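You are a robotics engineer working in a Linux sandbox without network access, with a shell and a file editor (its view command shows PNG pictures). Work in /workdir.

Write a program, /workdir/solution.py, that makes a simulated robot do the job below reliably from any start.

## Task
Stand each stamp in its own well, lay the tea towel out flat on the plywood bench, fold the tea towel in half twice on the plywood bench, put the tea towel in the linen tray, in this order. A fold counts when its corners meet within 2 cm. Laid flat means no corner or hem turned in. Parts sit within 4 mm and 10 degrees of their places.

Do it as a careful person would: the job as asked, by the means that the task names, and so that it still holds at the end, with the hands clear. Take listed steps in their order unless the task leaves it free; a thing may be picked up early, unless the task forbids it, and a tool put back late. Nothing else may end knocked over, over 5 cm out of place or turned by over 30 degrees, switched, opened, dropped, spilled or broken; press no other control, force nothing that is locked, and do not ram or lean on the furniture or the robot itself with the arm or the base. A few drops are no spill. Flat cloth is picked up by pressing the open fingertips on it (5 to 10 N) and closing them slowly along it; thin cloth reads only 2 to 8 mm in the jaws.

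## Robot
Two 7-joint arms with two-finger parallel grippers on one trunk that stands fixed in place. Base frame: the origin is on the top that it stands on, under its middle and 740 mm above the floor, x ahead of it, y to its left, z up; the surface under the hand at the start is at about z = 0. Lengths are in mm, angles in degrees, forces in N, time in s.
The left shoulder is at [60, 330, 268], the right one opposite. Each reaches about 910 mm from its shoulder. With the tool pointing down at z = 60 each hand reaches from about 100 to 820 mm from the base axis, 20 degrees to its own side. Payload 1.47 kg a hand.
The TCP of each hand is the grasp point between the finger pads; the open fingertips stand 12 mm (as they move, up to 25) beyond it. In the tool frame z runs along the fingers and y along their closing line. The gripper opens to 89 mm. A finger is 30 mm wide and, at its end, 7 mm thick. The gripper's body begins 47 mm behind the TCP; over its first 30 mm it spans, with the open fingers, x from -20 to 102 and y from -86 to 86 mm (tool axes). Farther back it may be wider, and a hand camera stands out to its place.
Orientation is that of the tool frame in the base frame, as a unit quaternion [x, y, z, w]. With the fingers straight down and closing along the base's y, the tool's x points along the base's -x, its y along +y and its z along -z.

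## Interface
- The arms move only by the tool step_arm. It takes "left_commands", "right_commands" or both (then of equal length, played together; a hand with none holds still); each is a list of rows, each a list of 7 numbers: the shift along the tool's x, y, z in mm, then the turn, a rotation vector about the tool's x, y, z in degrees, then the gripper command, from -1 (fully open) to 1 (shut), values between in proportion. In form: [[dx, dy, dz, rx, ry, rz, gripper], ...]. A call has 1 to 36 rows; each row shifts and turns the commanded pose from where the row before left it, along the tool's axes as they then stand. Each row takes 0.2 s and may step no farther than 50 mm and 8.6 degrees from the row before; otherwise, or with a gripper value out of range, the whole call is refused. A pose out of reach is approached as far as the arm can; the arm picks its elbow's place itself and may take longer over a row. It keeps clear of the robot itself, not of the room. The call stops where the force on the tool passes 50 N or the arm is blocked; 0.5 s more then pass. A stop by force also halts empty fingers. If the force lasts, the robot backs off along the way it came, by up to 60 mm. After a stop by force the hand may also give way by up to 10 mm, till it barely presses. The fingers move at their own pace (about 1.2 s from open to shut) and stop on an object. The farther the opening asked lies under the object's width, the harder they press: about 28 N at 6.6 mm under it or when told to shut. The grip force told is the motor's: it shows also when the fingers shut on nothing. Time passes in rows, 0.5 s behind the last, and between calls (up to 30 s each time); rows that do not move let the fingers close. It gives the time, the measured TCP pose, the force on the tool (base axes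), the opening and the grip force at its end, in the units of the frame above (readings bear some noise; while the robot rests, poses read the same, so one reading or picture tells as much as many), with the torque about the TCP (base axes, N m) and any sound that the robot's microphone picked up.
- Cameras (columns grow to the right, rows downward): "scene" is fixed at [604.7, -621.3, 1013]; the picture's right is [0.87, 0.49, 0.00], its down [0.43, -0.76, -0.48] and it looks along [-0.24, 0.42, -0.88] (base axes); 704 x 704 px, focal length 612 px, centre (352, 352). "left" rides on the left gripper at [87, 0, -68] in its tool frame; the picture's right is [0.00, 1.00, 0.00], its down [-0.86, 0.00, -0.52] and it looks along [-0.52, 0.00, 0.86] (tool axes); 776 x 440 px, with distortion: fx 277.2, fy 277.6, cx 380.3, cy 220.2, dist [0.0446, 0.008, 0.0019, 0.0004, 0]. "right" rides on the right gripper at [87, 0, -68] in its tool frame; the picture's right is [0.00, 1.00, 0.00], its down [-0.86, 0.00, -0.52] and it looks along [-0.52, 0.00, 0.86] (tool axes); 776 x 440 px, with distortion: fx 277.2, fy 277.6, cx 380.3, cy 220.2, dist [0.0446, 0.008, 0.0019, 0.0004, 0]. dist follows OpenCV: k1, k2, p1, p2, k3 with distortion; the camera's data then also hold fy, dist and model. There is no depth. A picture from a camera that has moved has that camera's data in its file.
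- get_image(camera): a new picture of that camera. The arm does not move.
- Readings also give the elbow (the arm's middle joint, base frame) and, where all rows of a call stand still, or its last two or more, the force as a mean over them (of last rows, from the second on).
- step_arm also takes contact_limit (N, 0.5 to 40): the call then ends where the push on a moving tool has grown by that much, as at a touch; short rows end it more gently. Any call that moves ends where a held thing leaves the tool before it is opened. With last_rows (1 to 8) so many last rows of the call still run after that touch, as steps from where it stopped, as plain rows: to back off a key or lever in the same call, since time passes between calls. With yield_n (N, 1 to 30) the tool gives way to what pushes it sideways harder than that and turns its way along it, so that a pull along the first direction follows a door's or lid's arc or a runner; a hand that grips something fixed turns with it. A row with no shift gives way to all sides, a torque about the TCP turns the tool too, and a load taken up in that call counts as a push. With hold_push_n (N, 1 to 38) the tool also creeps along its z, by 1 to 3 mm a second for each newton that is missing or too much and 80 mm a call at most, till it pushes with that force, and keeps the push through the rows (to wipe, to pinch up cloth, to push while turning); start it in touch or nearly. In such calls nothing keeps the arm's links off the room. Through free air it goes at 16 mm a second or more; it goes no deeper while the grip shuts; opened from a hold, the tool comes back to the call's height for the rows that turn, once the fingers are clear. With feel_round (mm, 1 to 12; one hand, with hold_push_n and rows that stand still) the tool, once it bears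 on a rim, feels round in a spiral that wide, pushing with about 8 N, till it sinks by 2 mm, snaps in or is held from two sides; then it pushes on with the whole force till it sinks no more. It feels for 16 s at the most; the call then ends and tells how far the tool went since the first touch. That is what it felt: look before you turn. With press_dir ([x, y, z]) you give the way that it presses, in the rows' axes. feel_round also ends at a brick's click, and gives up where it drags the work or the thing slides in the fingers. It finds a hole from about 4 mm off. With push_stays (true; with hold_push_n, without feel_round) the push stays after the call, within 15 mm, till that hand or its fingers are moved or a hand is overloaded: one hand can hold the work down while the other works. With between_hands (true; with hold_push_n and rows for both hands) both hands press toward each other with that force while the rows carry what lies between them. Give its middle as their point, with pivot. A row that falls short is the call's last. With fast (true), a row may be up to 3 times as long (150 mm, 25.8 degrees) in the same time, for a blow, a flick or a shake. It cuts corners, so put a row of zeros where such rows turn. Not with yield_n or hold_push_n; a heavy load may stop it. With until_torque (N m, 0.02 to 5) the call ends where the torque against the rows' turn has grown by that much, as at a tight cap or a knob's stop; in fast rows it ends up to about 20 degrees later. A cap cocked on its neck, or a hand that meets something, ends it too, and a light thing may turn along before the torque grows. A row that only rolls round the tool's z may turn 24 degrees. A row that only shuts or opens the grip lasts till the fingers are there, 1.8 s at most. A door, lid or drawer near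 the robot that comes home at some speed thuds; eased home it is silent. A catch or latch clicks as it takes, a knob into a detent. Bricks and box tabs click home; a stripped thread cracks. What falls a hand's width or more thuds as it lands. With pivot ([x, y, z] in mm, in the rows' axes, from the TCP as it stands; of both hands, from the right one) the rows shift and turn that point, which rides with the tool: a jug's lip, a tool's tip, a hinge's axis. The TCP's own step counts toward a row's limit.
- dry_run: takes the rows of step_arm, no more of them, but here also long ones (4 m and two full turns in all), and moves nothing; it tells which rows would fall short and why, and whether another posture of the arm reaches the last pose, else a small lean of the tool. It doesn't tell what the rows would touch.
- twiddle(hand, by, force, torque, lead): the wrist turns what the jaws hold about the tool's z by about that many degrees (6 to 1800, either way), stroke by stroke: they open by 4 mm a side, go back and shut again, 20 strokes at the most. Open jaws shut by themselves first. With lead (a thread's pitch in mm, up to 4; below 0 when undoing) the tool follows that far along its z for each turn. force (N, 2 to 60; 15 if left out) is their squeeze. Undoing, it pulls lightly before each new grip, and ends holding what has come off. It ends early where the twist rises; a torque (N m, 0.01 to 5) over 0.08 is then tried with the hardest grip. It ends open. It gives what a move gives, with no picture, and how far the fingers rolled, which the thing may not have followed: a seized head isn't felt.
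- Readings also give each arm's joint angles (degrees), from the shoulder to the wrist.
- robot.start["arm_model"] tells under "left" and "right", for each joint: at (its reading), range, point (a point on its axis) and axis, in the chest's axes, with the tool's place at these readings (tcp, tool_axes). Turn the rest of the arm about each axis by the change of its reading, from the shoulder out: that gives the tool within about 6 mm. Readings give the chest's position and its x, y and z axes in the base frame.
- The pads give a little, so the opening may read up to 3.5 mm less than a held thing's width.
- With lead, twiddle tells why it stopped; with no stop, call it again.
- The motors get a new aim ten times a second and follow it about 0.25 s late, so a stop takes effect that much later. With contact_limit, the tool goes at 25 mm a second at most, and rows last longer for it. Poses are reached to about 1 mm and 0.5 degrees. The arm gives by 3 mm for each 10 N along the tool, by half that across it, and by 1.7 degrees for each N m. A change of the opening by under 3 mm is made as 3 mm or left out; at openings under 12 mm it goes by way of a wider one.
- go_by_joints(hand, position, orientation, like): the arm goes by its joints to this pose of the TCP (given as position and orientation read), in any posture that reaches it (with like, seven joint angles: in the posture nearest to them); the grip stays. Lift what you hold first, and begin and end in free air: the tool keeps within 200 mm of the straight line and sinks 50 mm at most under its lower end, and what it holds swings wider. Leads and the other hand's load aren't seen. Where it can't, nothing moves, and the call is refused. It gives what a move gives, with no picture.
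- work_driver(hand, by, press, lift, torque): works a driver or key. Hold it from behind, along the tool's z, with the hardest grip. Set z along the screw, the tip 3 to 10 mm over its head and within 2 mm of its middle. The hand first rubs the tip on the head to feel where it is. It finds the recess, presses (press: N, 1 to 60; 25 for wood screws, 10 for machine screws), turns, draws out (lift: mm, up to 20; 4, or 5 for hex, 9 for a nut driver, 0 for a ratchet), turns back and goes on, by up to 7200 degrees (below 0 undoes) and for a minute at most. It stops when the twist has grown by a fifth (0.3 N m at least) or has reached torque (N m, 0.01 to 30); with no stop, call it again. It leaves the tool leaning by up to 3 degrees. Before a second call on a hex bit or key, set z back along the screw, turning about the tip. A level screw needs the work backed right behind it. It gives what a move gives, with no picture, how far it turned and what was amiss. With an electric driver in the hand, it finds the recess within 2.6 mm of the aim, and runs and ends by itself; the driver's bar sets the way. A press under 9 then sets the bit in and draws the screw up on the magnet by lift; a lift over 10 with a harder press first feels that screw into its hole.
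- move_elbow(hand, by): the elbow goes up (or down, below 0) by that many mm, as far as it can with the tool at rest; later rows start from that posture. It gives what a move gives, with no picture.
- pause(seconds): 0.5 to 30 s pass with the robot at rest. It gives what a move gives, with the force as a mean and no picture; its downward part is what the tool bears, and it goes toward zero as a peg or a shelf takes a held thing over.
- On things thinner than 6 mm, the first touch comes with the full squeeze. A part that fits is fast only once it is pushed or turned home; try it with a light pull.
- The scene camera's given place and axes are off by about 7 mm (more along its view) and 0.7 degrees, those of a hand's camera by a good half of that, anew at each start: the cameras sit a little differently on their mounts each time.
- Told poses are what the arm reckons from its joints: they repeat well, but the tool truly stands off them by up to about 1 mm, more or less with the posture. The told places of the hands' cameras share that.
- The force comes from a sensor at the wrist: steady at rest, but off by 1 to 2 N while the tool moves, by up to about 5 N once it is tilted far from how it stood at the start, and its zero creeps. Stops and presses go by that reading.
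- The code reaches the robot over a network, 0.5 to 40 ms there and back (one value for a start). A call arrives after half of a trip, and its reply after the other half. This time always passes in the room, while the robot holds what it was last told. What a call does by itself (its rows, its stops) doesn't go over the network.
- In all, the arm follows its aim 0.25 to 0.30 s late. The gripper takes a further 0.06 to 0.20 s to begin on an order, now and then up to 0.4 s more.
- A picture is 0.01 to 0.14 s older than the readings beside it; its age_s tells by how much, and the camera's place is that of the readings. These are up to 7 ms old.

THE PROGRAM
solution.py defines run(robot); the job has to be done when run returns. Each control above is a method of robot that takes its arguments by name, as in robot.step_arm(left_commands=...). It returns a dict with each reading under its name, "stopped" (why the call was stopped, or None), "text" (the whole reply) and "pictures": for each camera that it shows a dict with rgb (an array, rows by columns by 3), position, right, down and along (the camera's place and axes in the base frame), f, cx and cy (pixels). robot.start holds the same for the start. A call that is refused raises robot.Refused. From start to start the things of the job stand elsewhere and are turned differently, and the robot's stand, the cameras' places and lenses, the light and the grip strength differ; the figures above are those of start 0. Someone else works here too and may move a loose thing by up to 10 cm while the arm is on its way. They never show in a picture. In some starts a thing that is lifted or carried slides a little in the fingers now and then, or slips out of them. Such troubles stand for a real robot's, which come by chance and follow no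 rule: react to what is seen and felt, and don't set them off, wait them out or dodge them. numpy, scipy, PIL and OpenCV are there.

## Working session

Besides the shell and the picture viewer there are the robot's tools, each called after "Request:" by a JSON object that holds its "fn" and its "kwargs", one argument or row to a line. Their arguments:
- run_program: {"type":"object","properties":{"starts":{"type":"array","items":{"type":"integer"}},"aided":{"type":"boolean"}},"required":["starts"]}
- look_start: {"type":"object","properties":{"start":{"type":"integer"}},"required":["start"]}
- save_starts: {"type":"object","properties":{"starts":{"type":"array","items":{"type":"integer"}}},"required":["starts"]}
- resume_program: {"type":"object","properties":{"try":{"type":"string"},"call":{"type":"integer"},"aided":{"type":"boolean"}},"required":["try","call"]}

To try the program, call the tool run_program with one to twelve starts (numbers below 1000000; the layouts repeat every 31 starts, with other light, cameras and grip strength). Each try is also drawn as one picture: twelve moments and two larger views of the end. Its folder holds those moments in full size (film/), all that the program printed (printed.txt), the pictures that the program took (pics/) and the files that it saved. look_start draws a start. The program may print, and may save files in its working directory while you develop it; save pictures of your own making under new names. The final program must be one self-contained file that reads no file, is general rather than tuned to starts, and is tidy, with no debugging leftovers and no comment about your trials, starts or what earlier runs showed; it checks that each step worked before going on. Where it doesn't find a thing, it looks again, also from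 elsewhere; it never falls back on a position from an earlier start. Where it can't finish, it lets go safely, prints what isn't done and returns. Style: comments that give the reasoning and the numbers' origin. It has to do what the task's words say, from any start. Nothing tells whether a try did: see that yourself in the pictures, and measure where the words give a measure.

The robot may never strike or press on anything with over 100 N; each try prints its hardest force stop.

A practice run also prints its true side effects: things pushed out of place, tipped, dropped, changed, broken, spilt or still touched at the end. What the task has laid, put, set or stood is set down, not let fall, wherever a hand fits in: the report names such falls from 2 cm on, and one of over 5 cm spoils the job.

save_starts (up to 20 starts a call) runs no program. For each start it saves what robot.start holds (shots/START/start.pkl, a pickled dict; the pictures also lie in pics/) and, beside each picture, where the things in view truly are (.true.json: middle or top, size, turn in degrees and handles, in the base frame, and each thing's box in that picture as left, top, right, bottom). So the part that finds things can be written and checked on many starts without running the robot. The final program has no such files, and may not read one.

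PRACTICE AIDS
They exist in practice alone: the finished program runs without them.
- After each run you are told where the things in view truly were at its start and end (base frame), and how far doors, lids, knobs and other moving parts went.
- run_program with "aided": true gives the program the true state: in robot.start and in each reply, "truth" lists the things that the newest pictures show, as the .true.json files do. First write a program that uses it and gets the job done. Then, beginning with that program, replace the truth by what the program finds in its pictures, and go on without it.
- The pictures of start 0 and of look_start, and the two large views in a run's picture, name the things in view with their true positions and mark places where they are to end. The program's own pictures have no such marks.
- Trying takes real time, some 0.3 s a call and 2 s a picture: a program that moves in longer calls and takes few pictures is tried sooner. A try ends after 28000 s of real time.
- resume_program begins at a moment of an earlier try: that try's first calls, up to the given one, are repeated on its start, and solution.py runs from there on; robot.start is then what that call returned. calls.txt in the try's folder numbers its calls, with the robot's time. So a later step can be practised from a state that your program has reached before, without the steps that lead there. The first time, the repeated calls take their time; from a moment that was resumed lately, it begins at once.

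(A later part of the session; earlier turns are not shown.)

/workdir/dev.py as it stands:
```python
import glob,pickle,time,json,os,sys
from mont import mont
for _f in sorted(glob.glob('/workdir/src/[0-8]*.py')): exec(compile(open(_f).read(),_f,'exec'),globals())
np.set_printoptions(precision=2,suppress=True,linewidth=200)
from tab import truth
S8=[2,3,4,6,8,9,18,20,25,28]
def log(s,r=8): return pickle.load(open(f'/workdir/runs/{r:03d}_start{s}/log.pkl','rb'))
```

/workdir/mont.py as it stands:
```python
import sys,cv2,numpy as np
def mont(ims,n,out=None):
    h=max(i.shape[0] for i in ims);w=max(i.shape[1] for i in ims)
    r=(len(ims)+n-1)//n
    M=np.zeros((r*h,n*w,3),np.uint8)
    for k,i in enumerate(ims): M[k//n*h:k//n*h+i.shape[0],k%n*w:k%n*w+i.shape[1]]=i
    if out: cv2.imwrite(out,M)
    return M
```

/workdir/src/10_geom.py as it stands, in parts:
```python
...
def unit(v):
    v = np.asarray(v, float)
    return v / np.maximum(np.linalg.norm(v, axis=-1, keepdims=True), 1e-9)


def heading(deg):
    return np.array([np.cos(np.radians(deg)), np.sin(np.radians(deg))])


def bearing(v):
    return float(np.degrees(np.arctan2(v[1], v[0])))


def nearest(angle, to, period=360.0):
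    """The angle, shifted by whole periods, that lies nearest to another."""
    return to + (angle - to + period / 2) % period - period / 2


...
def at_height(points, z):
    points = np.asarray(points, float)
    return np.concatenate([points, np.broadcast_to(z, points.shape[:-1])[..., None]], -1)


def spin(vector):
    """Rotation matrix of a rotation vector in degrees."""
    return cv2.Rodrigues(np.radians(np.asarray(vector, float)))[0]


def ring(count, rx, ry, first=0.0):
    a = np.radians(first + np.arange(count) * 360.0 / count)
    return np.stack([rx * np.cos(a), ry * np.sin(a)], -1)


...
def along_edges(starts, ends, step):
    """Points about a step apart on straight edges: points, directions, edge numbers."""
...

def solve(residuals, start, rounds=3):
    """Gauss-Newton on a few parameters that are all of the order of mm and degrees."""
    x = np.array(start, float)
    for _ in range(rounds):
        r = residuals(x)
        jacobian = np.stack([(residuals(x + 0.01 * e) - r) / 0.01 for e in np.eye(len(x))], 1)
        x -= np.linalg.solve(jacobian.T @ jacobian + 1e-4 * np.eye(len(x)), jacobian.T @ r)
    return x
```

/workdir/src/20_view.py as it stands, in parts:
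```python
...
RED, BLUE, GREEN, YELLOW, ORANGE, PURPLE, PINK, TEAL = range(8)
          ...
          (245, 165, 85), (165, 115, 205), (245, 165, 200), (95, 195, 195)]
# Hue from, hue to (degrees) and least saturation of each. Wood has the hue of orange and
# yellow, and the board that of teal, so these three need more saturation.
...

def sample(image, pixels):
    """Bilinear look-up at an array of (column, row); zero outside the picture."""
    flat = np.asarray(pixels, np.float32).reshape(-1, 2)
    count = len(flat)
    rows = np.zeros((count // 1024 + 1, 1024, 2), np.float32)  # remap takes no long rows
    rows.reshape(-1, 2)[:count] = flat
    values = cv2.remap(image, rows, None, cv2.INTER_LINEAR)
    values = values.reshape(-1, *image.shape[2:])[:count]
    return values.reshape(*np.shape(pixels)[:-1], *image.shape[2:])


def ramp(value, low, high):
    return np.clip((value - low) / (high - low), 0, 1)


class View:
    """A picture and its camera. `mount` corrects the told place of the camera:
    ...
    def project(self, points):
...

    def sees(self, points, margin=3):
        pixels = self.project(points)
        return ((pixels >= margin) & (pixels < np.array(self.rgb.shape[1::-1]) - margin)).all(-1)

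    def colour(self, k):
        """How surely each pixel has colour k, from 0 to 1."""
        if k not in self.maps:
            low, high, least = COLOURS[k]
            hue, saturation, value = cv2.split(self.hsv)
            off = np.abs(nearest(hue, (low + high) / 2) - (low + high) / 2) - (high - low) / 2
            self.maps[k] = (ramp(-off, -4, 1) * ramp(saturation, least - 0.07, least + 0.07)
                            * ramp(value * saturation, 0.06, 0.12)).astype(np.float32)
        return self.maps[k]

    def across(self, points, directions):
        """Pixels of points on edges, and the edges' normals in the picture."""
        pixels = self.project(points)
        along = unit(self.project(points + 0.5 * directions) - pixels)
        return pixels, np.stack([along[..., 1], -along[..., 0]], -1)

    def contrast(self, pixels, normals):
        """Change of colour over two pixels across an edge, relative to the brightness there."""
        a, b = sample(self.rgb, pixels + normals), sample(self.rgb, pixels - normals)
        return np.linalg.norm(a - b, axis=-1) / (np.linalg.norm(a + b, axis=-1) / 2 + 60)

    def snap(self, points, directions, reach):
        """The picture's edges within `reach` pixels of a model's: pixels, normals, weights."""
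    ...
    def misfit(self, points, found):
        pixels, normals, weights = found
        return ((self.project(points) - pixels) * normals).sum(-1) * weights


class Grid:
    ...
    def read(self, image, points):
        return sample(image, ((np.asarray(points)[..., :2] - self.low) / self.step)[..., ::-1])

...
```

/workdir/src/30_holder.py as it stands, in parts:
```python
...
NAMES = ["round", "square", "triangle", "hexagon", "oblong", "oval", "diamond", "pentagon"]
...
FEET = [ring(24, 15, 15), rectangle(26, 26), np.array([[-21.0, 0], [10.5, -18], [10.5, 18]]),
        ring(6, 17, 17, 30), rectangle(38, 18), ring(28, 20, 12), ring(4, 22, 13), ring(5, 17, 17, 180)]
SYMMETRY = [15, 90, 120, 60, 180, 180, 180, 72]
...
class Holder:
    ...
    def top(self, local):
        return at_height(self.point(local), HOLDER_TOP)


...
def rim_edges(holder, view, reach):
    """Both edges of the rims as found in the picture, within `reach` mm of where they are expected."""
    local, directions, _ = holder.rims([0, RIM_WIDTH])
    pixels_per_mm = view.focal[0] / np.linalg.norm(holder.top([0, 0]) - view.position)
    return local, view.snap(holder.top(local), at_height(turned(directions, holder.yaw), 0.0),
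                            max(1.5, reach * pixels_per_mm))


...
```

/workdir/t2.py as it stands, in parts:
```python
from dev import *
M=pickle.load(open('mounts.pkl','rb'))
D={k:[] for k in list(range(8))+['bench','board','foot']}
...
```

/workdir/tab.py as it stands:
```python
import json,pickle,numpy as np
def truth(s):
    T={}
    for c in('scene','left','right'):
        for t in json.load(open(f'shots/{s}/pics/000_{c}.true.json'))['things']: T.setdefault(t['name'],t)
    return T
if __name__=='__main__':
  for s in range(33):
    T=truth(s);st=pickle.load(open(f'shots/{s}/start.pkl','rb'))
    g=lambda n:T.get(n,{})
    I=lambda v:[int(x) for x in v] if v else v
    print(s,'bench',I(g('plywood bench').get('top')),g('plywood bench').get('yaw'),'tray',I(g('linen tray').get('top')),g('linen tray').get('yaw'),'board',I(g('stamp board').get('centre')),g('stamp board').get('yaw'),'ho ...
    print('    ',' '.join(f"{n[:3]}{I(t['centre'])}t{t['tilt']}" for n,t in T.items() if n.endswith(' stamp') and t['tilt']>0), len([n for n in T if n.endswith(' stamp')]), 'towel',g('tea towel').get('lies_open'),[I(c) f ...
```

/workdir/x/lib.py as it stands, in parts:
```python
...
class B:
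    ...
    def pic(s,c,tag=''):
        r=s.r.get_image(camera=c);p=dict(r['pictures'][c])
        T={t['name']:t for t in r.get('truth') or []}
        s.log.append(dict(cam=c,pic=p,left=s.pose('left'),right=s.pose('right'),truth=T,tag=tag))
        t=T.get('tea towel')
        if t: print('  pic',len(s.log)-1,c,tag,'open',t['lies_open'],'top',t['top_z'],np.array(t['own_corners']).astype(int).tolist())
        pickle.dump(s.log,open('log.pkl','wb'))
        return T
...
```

View /workdir/v/a.jpg

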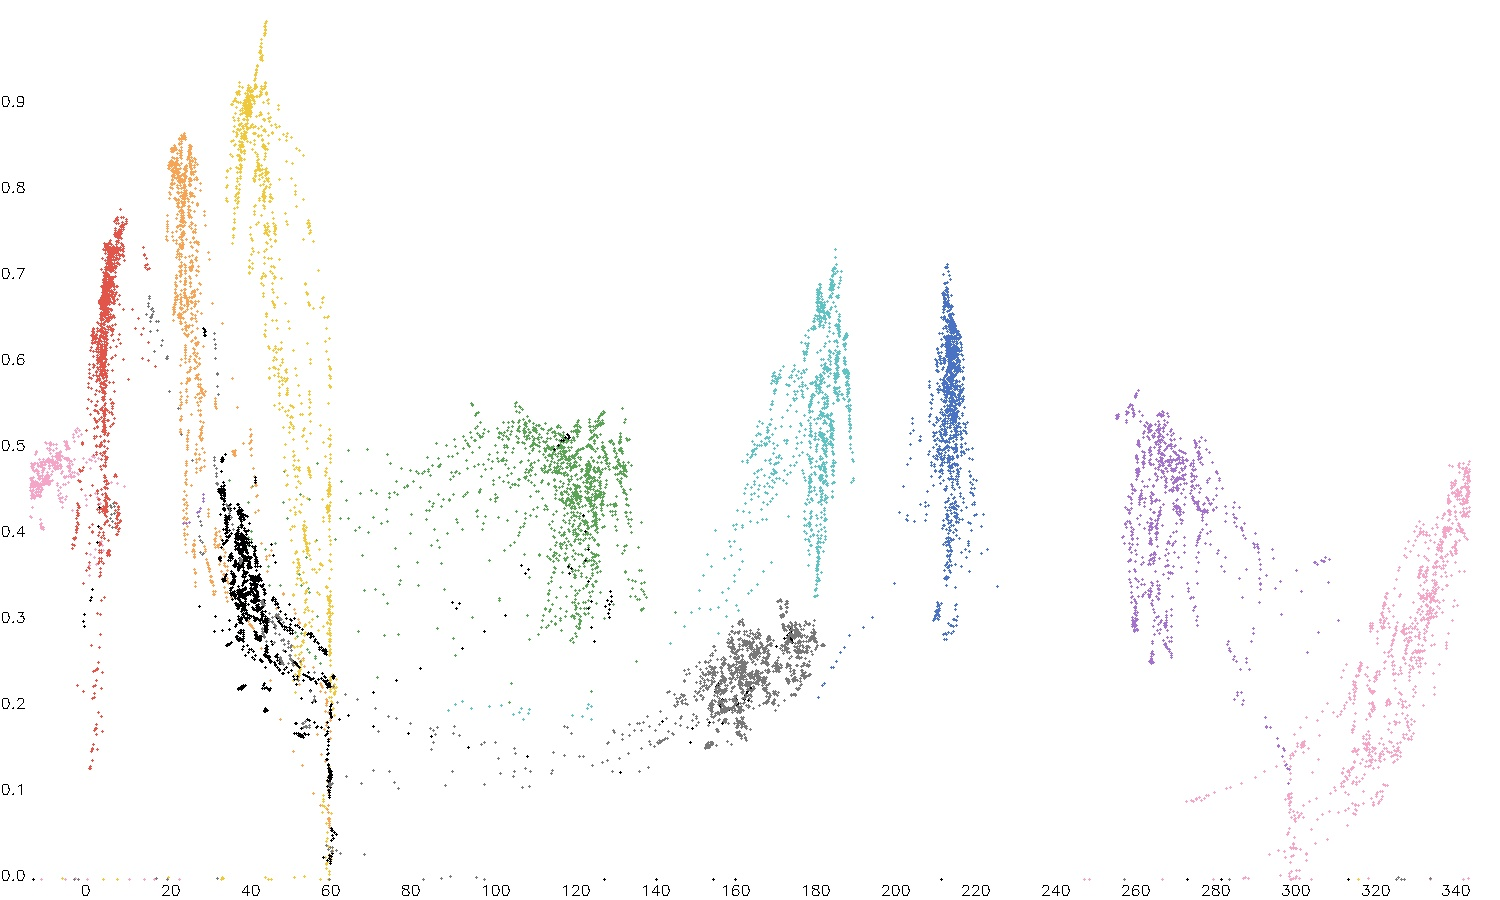

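```bash
cd /workdir && python - <<'EOF'
s=open('src/20_view.py').read()
a=s.index('# Hue from,'); b=s.index('def sample')
s=s[:a]+'''# Where each lies in hue (degrees) and saturation, from deep shade to glare. Wood borders on
# orange and yellow, and the board on teal, so these three begin at a higher saturation.
GAMUTS = [[(-2, .33), (12, .40), (15, 1), (-12, 1), (-12, .58), (-1, .54)],
          [(201, .25), (238, .2), (238, 1), (201, 1)],
          [(78, .28), (140, .22), (147, .4), (147, 1), (78, 1)],
          [(33, .72), (45, .52), (56, .38), (68, .36), (68, 1), (32, 1)],
          [(16, .5), (25, .56), (32, .68), (32, 1), (16, 1)],
          [(246, .15), (292, .14), (316, .38), (300, 1), (246, 1)],
          [(294, .07), (338, .08), (358, .36), (358, .54), (334, .6), (302, .2)],
          [(152, .36), (197, .37), (197, 1), (152, 1)]]


def gamut_table(corners):
    """A gamut with soft borders, to be looked up by saturation (per cent) and hue."""
    table = np.zeros((101, 3 * 360), np.float32)
    cv2.fillPoly(table, [np.int32(np.multiply(corners, [1, 100]) + [360, 0])], 1.0)
    return cv2.GaussianBlur(table, (0, 0), 1.8).reshape(101, 3, 360).sum(1)


GAMUT_TABLES = [gamut_table(corners) for corners in GAMUTS]


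'''+s[b:]
a=s.index('            low, high, least'); b=s.index('        return self.maps[k]')
s=s[:a]+'''            hue, saturation, value = cv2.split(self.hsv)
            inside = GAMUT_TABLES[k][np.int32(saturation * 100 + 0.5), np.int32(hue + 0.5) % 360]
            self.maps[k] = np.float32(inside * ramp(value, 0.18, 0.28))  # black has no hue to trust
'''+s[b:]
s=s.replace('''    def sees(self''','''    def rays(self, pixels):
        """Directions in the base frame in which these pixels look."""
        lens = np.array([[self.focal[0], 0, self.centre[0]], [0, self.focal[1], self.centre[1]], [0, 0, 1]])
        flat = cv2.undistortPoints(np.reshape(pixels, (-1, 1, 2)).astype(float), lens, self.dist)
        return unit(at_height(flat.reshape(np.shape(pixels)), 1.0) @ self.axes)

    def scale(self, point):
        """Pixels per mm at a point."""
        return self.focal[0] / max((point - self.position) @ self.axes[2], 20.0)

    def sees(self''')
open('src/20_view.py','w').write(s)
s=open('src/10_geom.py').read()
s=s.replace('''def solve(''','''def within(points, polygon, margin=0.0):
    """Which points lie in a convex, counter-clockwise polygon that has grown by `margin`."""
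    side = unit(np.roll(polygon, -1, 0) - polygon)
    offset = points[..., None, :] - polygon
    return (offset[..., 0] * side[:, 1] - offset[..., 1] * side[:, 0]).max(-1) < margin


def hull_of(points):
    """Numbers of the points that form their convex hull, counter-clockwise."""
    return cv2.convexHull(np.float32(points), returnPoints=False).ravel()


def crossing(origins, directions):
    """The point nearest to several rays."""
    flat = [np.eye(3) - np.outer(d, d) for d in directions]
    return np.linalg.lstsq(np.concatenate(flat), np.concatenate([f @ o for f, o in zip(flat, origins)]),
                           rcond=None)[0]


def solve(''')
open('src/10_geom.py','w').write(s)
s=open('src/30_holder.py').read()
s=s.replace('''    pixels_per_mm = view.focal[0] / np.linalg.norm(holder.top([0, 0]) - view.position)
''','').replace('reach * pixels_per_mm','reach * view.scale(holder.top([0, 0]))')
open('src/30_holder.py','w').write(s)
EOF
cat > src/40_stamp.py <<'EOF'


# ---------------------------------------------------------------- the stamps

# Heights above a stamp's underside: top of the rubber, top of the wooden foot, middle of the
# handle as a camera sees it, top of the handle.
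RUBBER, FOOT_TOP, HANDLE_MIDDLE, STAMP_TOP = 2.0, 14.0, 37.0, 52.0
BARREL_RADIUS = 9.0


def lathe(profile):
    return np.concatenate([at_height(ring(32, r, r), z) for r, z in profile])


BARREL = lathe([(BARREL_RADIUS, 29), (BARREL_RADIUS, 49.5), (8.3, 51.3), (6.5, STAMP_TOP)])
NECK = lathe([(5.5, FOOT_TOP), (5.5, 30)])


class Stamp:
    """Stamp number k, by the middle of its underside and its own axes (columns; z up the handle)."""

    def __init__(self, k, base, axes):
        self.k, self.base, self.axes = k, np.array(base, float), np.array(axes, float)
        self.axis = self.axes[:, 2]
        self.tilt = float(np.degrees(np.arccos(np.clip(self.axis[2], -1, 1))))
        self.handle = self.point([0, 0, HANDLE_MIDDLE])
        self.foot = np.concatenate([at_height(FEET[k], z) for z in (RUBBER, FOOT_TOP)])

    def point(self, local):
        return self.base + np.asarray(local, float) @ self.axes.T

    def moved(self, change):
        """Shifted by the first three numbers, turned round the handle's middle by the last three."""
        axes = spin(change[3:]) @ self.axes
        return Stamp(self.k, self.handle + change[:3] - axes[:, 2] * HANDLE_MIDDLE, axes)

    def rolled(self, deg):
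        return self.moved(np.r_[0, 0, 0, self.axis * deg])

    def hull(self, view, local):
        pixels = view.project(self.point(local))
        order = hull_of(pixels)
        return local[order], pixels[order]

    def eye(self, view):
        return (view.position - self.base) @ self.axes

    def barrel_edges(self, view):
        """Points and directions (own axes) on the barrel's outline, but for where the neck joins."""
        corners = self.hull(view, BARREL)[0]
        points, directions, _ = along_edges(corners, np.roll(corners, -1, 0), 1.5)
        keep = points[:, 2] > BARREL[0, 2] + 0.5
        if self.eye(view)[2] < FOOT_TOP:
            keep &= ~within(view.project(self.point(points)), self.hull(view, self.foot)[1], 1)
        return points[keep], directions[keep]

    def foot_edges(self, view):
        """Points and directions (own axes) on those edges of the foot that the camera sees."""
        eye, corners = self.eye(view), FEET[self.k]
        ahead = np.roll(corners, -1, 0)
        side, sight = ahead - corners, eye[:2] - corners
        facing = sight[:, 0] * side[:, 1] - sight[:, 1] * side[:, 0] > 0
        upper, lower = facing | (eye[2] > FOOT_TOP), facing | (eye[2] < RUBBER)
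        before = np.roll(facing, 1)
        upright = facing | before if len(corners) <= 6 else facing ^ before
        starts = [(corners[upper], FOOT_TOP), (corners[lower], RUBBER), (corners[upright], RUBBER)]
        ends = [(ahead[upper], FOOT_TOP), (ahead[lower], RUBBER), (corners[upright], FOOT_TOP)]
        points, directions, _ = along_edges(*[np.concatenate([at_height(*part) for part in parts])
                                              for parts in (starts, ends)], 2.0)
        if eye[2] > FOOT_TOP:
            pixels = view.project(self.point(points))
            keep = ~(within(pixels, self.hull(view, BARREL)[1], 2) | within(pixels, self.hull(view, NECK)[1], 2))
            points, directions = points[keep], directions[keep]
        return points, directions

    def edge_strength(self, view, edges):
        """How clearly the picture shows each of these edge points, from 0 to 1."""
        points, directions = edges
        pixels, normals = view.across(self.point(points), directions @ self.axes.T)
        on, *beside = (view.contrast(pixels + off * normals, normals) for off in (0, -2.5, 2.5))
        return np.tanh(8 * np.maximum(on - np.mean(beside, 0), 0))[view.sees(self.point(points))]

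    def foot_score(self, views):
        strengths = np.concatenate([self.edge_strength(view, self.foot_edges(view)) for view in views])
        return strengths.sum() / (len(strengths) + 10)

    def colour_score(self, views):
        """Overlap of the handle's outline with the patch of its colour, from 0 to 1."""
        scores = []
        for view in views:
            corner, patch = colour_patch(view, self.k, self.handle, 27)
            drawn = np.zeros_like(patch)
            parts = [(BARREL, 1), (NECK, 1)] + [(self.foot, 0)] * int(self.eye(view)[2] < FOOT_TOP)
            for part, ink in parts:
                cv2.fillConvexPoly(drawn, np.int32((self.hull(view, part)[1] - corner) * 8), ink, cv2.LINE_8, 3)
            scores.append((drawn * patch).sum() / (np.maximum(drawn, patch).sum() + 1))
        return float(np.mean(scores))


def colour_patch(view, k, point, radius):
    """A round cut-out of a colour's map, `radius` mm round a point, and its first pixel."""
    half = int(radius * view.scale(point))
    rows, columns = np.mgrid[-half:half + 1, -half:half + 1]
    pixels = np.stack([columns, rows], -1) + np.round(view.project(point))
    patch = sample(view.colour(k), pixels) * (rows ** 2 + columns ** 2 <= half ** 2)
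    thin = np.ones((int(4 * view.scale(point)) | 1,) * 2)  # wipes out the 3 mm rims of the wells
    return pixels[0, 0], cv2.morphologyEx(np.float32(patch), cv2.MORPH_OPEN, thin)


def colour_middle(views, k, point):
    """The middle in space of the patches of a colour that the views show round a point."""
    for _ in range(3):
        rays = []
        for view in views:
            corner, patch = colour_patch(view, k, point, 22)
            moments = cv2.moments(patch)
            if moments["m00"] < 30 * view.scale(point) ** 2:
                return None
            rays.append(view.rays(corner + np.array([moments["m10"], moments["m01"]]) / moments["m00"]))
        point = crossing([view.position for view in views], rays)
    return point


def fit_stamp(stamp, views, reaches, spread, foot=True):
    """Pull the model onto the pictures' edges, searching each of `reaches` (mm) far in turn.
    `spread` tells by how much (mm, degrees) each of its six freedoms may be off."""
    change = np.zeros(6)
    for reach in reaches:
        now, edges = stamp.moved(change), []
        for view in views:
            parts = [now.barrel_edges(view)] + ([now.foot_edges(view)] if foot else [])
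            points, directions = (np.concatenate(both) for both in zip(*parts))
            edges.append((points, view.snap(now.point(points), directions @ now.axes.T,
                                            max(1.5, reach * view.scale(now.handle)))))

        def residuals(x):
            model = stamp.moved(x)
            return np.concatenate([2 * x / spread] + [view.misfit(model.point(points), found)
                                                      for view, (points, found) in zip(views, edges)])

        change = solve(residuals, change, 1)
    return stamp.moved(change)


ANY_POSE = np.array([5, 5, 5, 20, 20, 20])
STANDING = np.array([5, 5, 5, 0.01, 0.01, 20])


def best_roll(stamp, views):
    if stamp.k == RED:
        return stamp
    return max((stamp.rolled(deg) for deg in range(0, SYMMETRY[stamp.k], 4)), key=lambda s: s.foot_score(views))


def measure_stamp(views, k, near):
    """The pose of the stamp whose handle is near a point, and how well it fits; or None."""
    views = [view for view in views if view.sees(near, 22 * view.scale(near))]
    middle = colour_middle(views, k, near) if len(views) > 1 else None
    if middle is None or not -5 < middle[2] < 85:
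        return None
    # A stamp stands, leans on an edge, or lies with the end of its handle on the ground.
    poses = [(0, 0)] + [(tilt, way) for tilt, step in ((20, 60), (45, 45), (97, 20)) for way in range(0, 360, step)]
    guesses = [spin([*heading(way) * tilt, 0]) for tilt, way in poses]
    guesses = [Stamp(k, middle - axes[:, 2] * HANDLE_MIDDLE, axes) for axes in guesses]
    guesses.sort(key=lambda s: -s.colour_score(views))
    first = guesses[0]
    others = [s for s in guesses if s.axis @ first.axis < 0.5][:1]
    results = []
    for stamp in [first] + others:
        stamp = fit_stamp(stamp, views, (3, 2.5, 2, 1.5), ANY_POSE, foot=False)
        stamp = fit_stamp(best_roll(stamp, views), views, (2.5, 2, 1.5), ANY_POSE)
        stamp = fit_stamp(best_roll(stamp, views), views, (1.5, 1.2, 1.2), ANY_POSE)
        stamp.scores = stamp.colour_score(views), stamp.foot_score(views)
        results.append(stamp)
    return max(results, key=lambda s: sum(s.scores))
EOF
cat > t3.py <<'EOF'
from dev import *
M=pickle.load(open('mounts.pkl','rb'))
def draw(v,pic,st,c,size=130,z=2):
    u=v.project(c)
    im=cv2.resize(cv2.getRectSubPix(np.ascontiguousarray(pic['rgb'][...,::-1]),(size,size),tuple(map(float,u))),None,fx=z,fy=z,interpolation=cv2.INTER_CUBIC)
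    if st:
        for p,_ in (st.barrel_edges(v),st.foot_edges(v)):
            for q in (v.project(st.point(p))-u)*z+size*z/2-.5: cv2.circle(im,(int(round(q[0])),int(round(q[1]))),0,(0,0,0),-1)
    return im
if __name__=='__main__':
  ims=[];out=[]
  for s in S8:
    L=log(s);T=truth(s);C=[l for l in L if l['tag'].endswith('stamp')]
    for a,b in zip(C[::2],C[1::2]):
        t=T[a['tag']];k=NAMES.index(a['tag'].split()[0]);vs=[View(l['pic'],M[s][0]) for l in (a,b)];t0=time.time()
        st=measure_stamp(vs,k,np.array(t['centre'],float)+[0,0,8*(t['tilt']<50)])
        if st is None: print(s,a['tag'],None)
        else:
            print(s,a['tag'][:4],t['tilt'],round(st.tilt,1),st.point([0,0,26])-t['centre'],round(nearest(bearing(st.axes[:,0])-t['yaw'],0,SYMMETRY[k]),1),np.array(st.scores),round(time.time()-t0,1))
            out.append((s,st.k,st.base,st.axes,[a['pic'],b['pic']],t))
        if s in (28,20,6):
            for l,v in zip((a,b),vs): ims.append(draw(v,l['pic'],st,t['centre']))
  mont(ims,6,'v/a.jpg');pickle.dump(out,open('fits.pkl','wb'))
EOF
python t3.py
```

```text
2 oblo 16 16.0 [ 0.55 -0.81 -0.7 ] 85.2 [0.88 0.25] 0.6
2 squa 0 13.2 [-3.46 -4.47 -0.37] -40.9 [0.77 0.14] 0.3
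2 hexa 0 0.1 [-0.21 -1.03 -0.22] -29.8 [0.87 0.48] 0.3
2 roun 0 4.7 [-1.83 -1.65 -1.08] 1.0 [0.78 0.15] 0.2
3 roun 100 97.5 [ 0.82  0.14 -0.98] -1.0 [0.9  0.38] 0.2
3 oval 17 12.2 [-2.98 -7.2   1.41] 14.1 [0.79 0.14] 0.5
3 squa 0 1.4 [ 0.81 -0.29 10.23] -1.2 [0.75 0.6 ] 0.4
3 tria 0 2.2 [ 5.84 -0.19  2.57] 29.6 [0.89 0.45] 0.4
4 pent 98 99.0 [ 1.05 -0.56  0.57] -14.8 [0.72 0.22] 0.3
4 oblo 90 97.9 [ 0.56 -0.64  1.73] -83.7 [0.79 0.47] 0.5
4 roun 0 16.3 [-2.79 -3.97 -0.4 ] 6.5 [0.77 0.1 ] 0.2
4 squa 0 22.5 [-2.63 -2.42  6.11] -41.2 [0.75 0.2 ] 0.4
6 pent 98 91.9 [0.09 0.51 1.12] 8.4 [0.84 0.26] 0.3
6 squa 97 96.4 [-0.37 -2.42  0.02] 0.9 [0.94 0.32] 0.3
6 hexa 21 16.2 [ 1.41 -2.51  7.11] 15.8 [0.78 0.22] 0.3
6 roun 0 3.1 [-0.13 -2.36  5.21] 3.2 [0.85 0.34] 0.2
8 hexa 100 102.0 [-0.63  1.62 -2.41] -8.4 [0.85 0.55] 0.3
8 squa 97 100.1 [-0.58  1.6  -1.58] 5.5 [0.88 0.59] 0.3
8 roun 0 20.7 [-4.26 -1.93  2.73] 1.0 [0.72 0.15] 0.2
8 tria 0 1.3 [ 3.96  2.   -1.83] 29.0 [0.87 0.45] 0.4
9 oval 95 100.2 [-0.23  0.84 -1.44] 89.3 [0.83 0.46] 0.5
9 roun 0 14.8 [-3.15  4.63  0.06] 4.9 [0.78 0.06] 0.2
9 squa 0 24.5 [-4.    4.36  6.54] 12.2 [0.73 0.15] 0.4
9 tria 0 0.5 [-4.4  -1.57  0.79] 29.9 [0.82 0.61] 0.4
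18 hexa 0 1.5 [ 1.33 -0.06  1.69] 29.9 [0.89 0.32] 0.3
18 oval 0 19.5 [-0.67  2.72  9.6 ] 72.3 [0.75 0.2 ] 0.5
18 roun 0 12.7 [-2.11  2.64  4.  ] -6.4 [0.81 0.07] 0.2
18 squa 0 1.6 [ 1.59 -0.48  2.5 ] 1.0 [0.84 0.35] 0.4
20 squa 0 13.3 [-3.86  3.84 -0.55] 42.7 [0.75 0.1 ] 0.4
20 roun 0 5.6 [-1.91  1.56 -0.76] -3.5 [0.77 0.23] 0.2
20 tria 0 1.4 [-6.06 -1.29  3.78] 28.8 [0.8  0.29] 0.4
20 hexa 0 3.1 [-0.44 -0.93 -0.15] -6.0 [0.85 0.2 ] 0.3
25 oblo 0 0.2 [ 0.9  -0.41  1.3 ] 88.8 [0.87 0.48] 0.5
25 diam 0 24.8 [-2.59 -2.03  9.74] -37.3 [0.68 0.13] 0.5
25 roun 0 6.0 [-0.48  1.33  1.23] -2.1 [0.79 0.25] 0.2
25 squa 0 2.8 [ 1.93 -0.64  6.58] -0.5 [0.74 0.46] 0.3
28 tria 93 93.3 [ 1.11 -1.04 -6.57] -23.7 [0.91 0.44] 0.4
28 squa 0 16.5 [-2.95 -5.9   1.02] 20.3 [0.79 0.13] 0.4
28 hexa 0 0.2 [ 0.89 -1.37 -0.01] 28.7 [0.9  0.49] 0.3
28 pent 0 20.1 [-3.97 -8.2   1.35] 3.0 [0.75 0.19] 0.3
```

View /workdir/v/a.jpg

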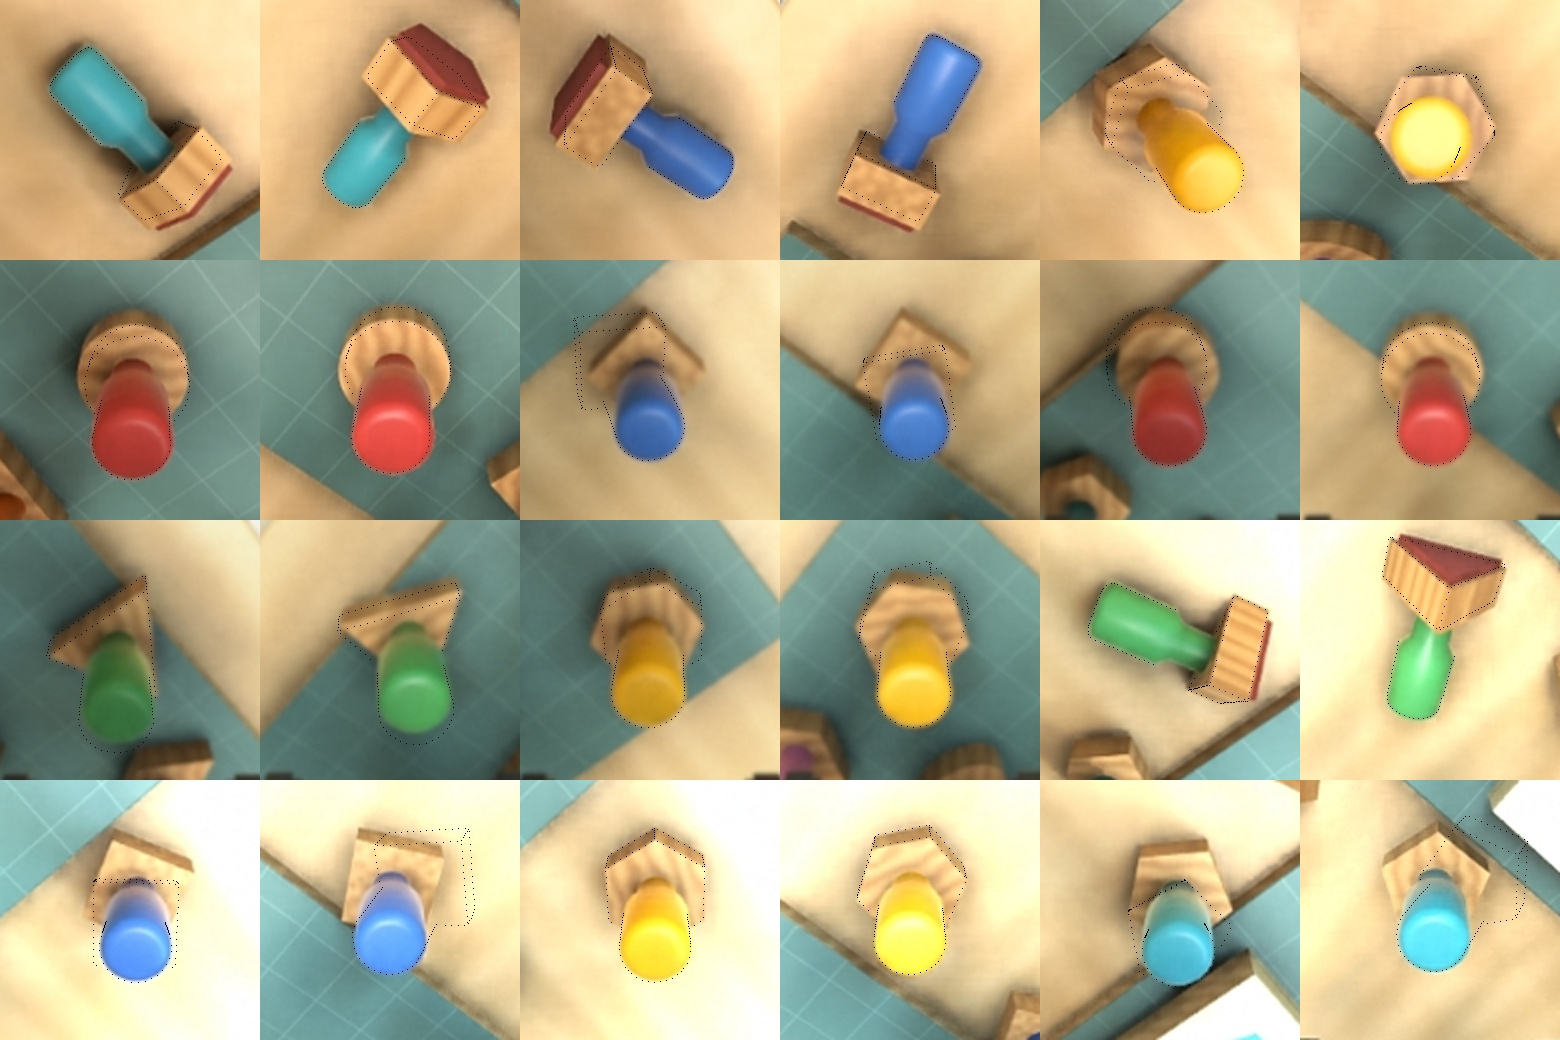

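```bash
cd /workdir && cat > t2.py <<'EOF'
from dev import *
M=pickle.load(open('mounts.pkl','rb'));F=pickle.load(open('fits.pkl','rb'))
ims=[]
for s,k,b,a,pics,t in F:
    if t['tilt']<80 or s not in (3,6,8,28): continue
    st=Stamp(k,b,a)
    vs=[View(p,M[s][0]) for p in pics];i=np.argmin([abs(unit(st.eye(v)-[0,0,26])[2]) for v in vs]);v=vs[i]
    e=unit(st.eye(v)*[1,1,0]);side=np.cross([0,0,1],e)
    Z,Y=np.meshgrid(np.arange(-6,58,1/12),np.arange(-22,22,1/12))
    P=st.point(Z[...,None]*[0,0,1]+Y[...,None]*side)
    u=v.project(P).astype(np.float32)
    im=cv2.remap(np.ascontiguousarray(pics[i]['rgb'][...,::-1]),u,None,cv2.INTER_CUBIC)
    for z in range(0,56,5): cv2.line(im,((z+6)*12,0),((z+6)*12,527),(0,0,0),1);cv2.putText(im,str(z),((z+6)*12+2,14),0,.45,(0,0,0),1)
    for y in (-9,-6,6,9): cv2.line(im,(0,(y+22)*12),(767,(y+22)*12),(255,255,255),1)
    cv2.putText(im,f"{s} {k} {unit(st.eye(v)-[0,0,26])[2]:.2f}",(3,520),0,.6,(0,0,0),1);ims.append(im)
mont(ims,2,'v/a.jpg')
EOF
python t2.py
```

```text
(no output)
```

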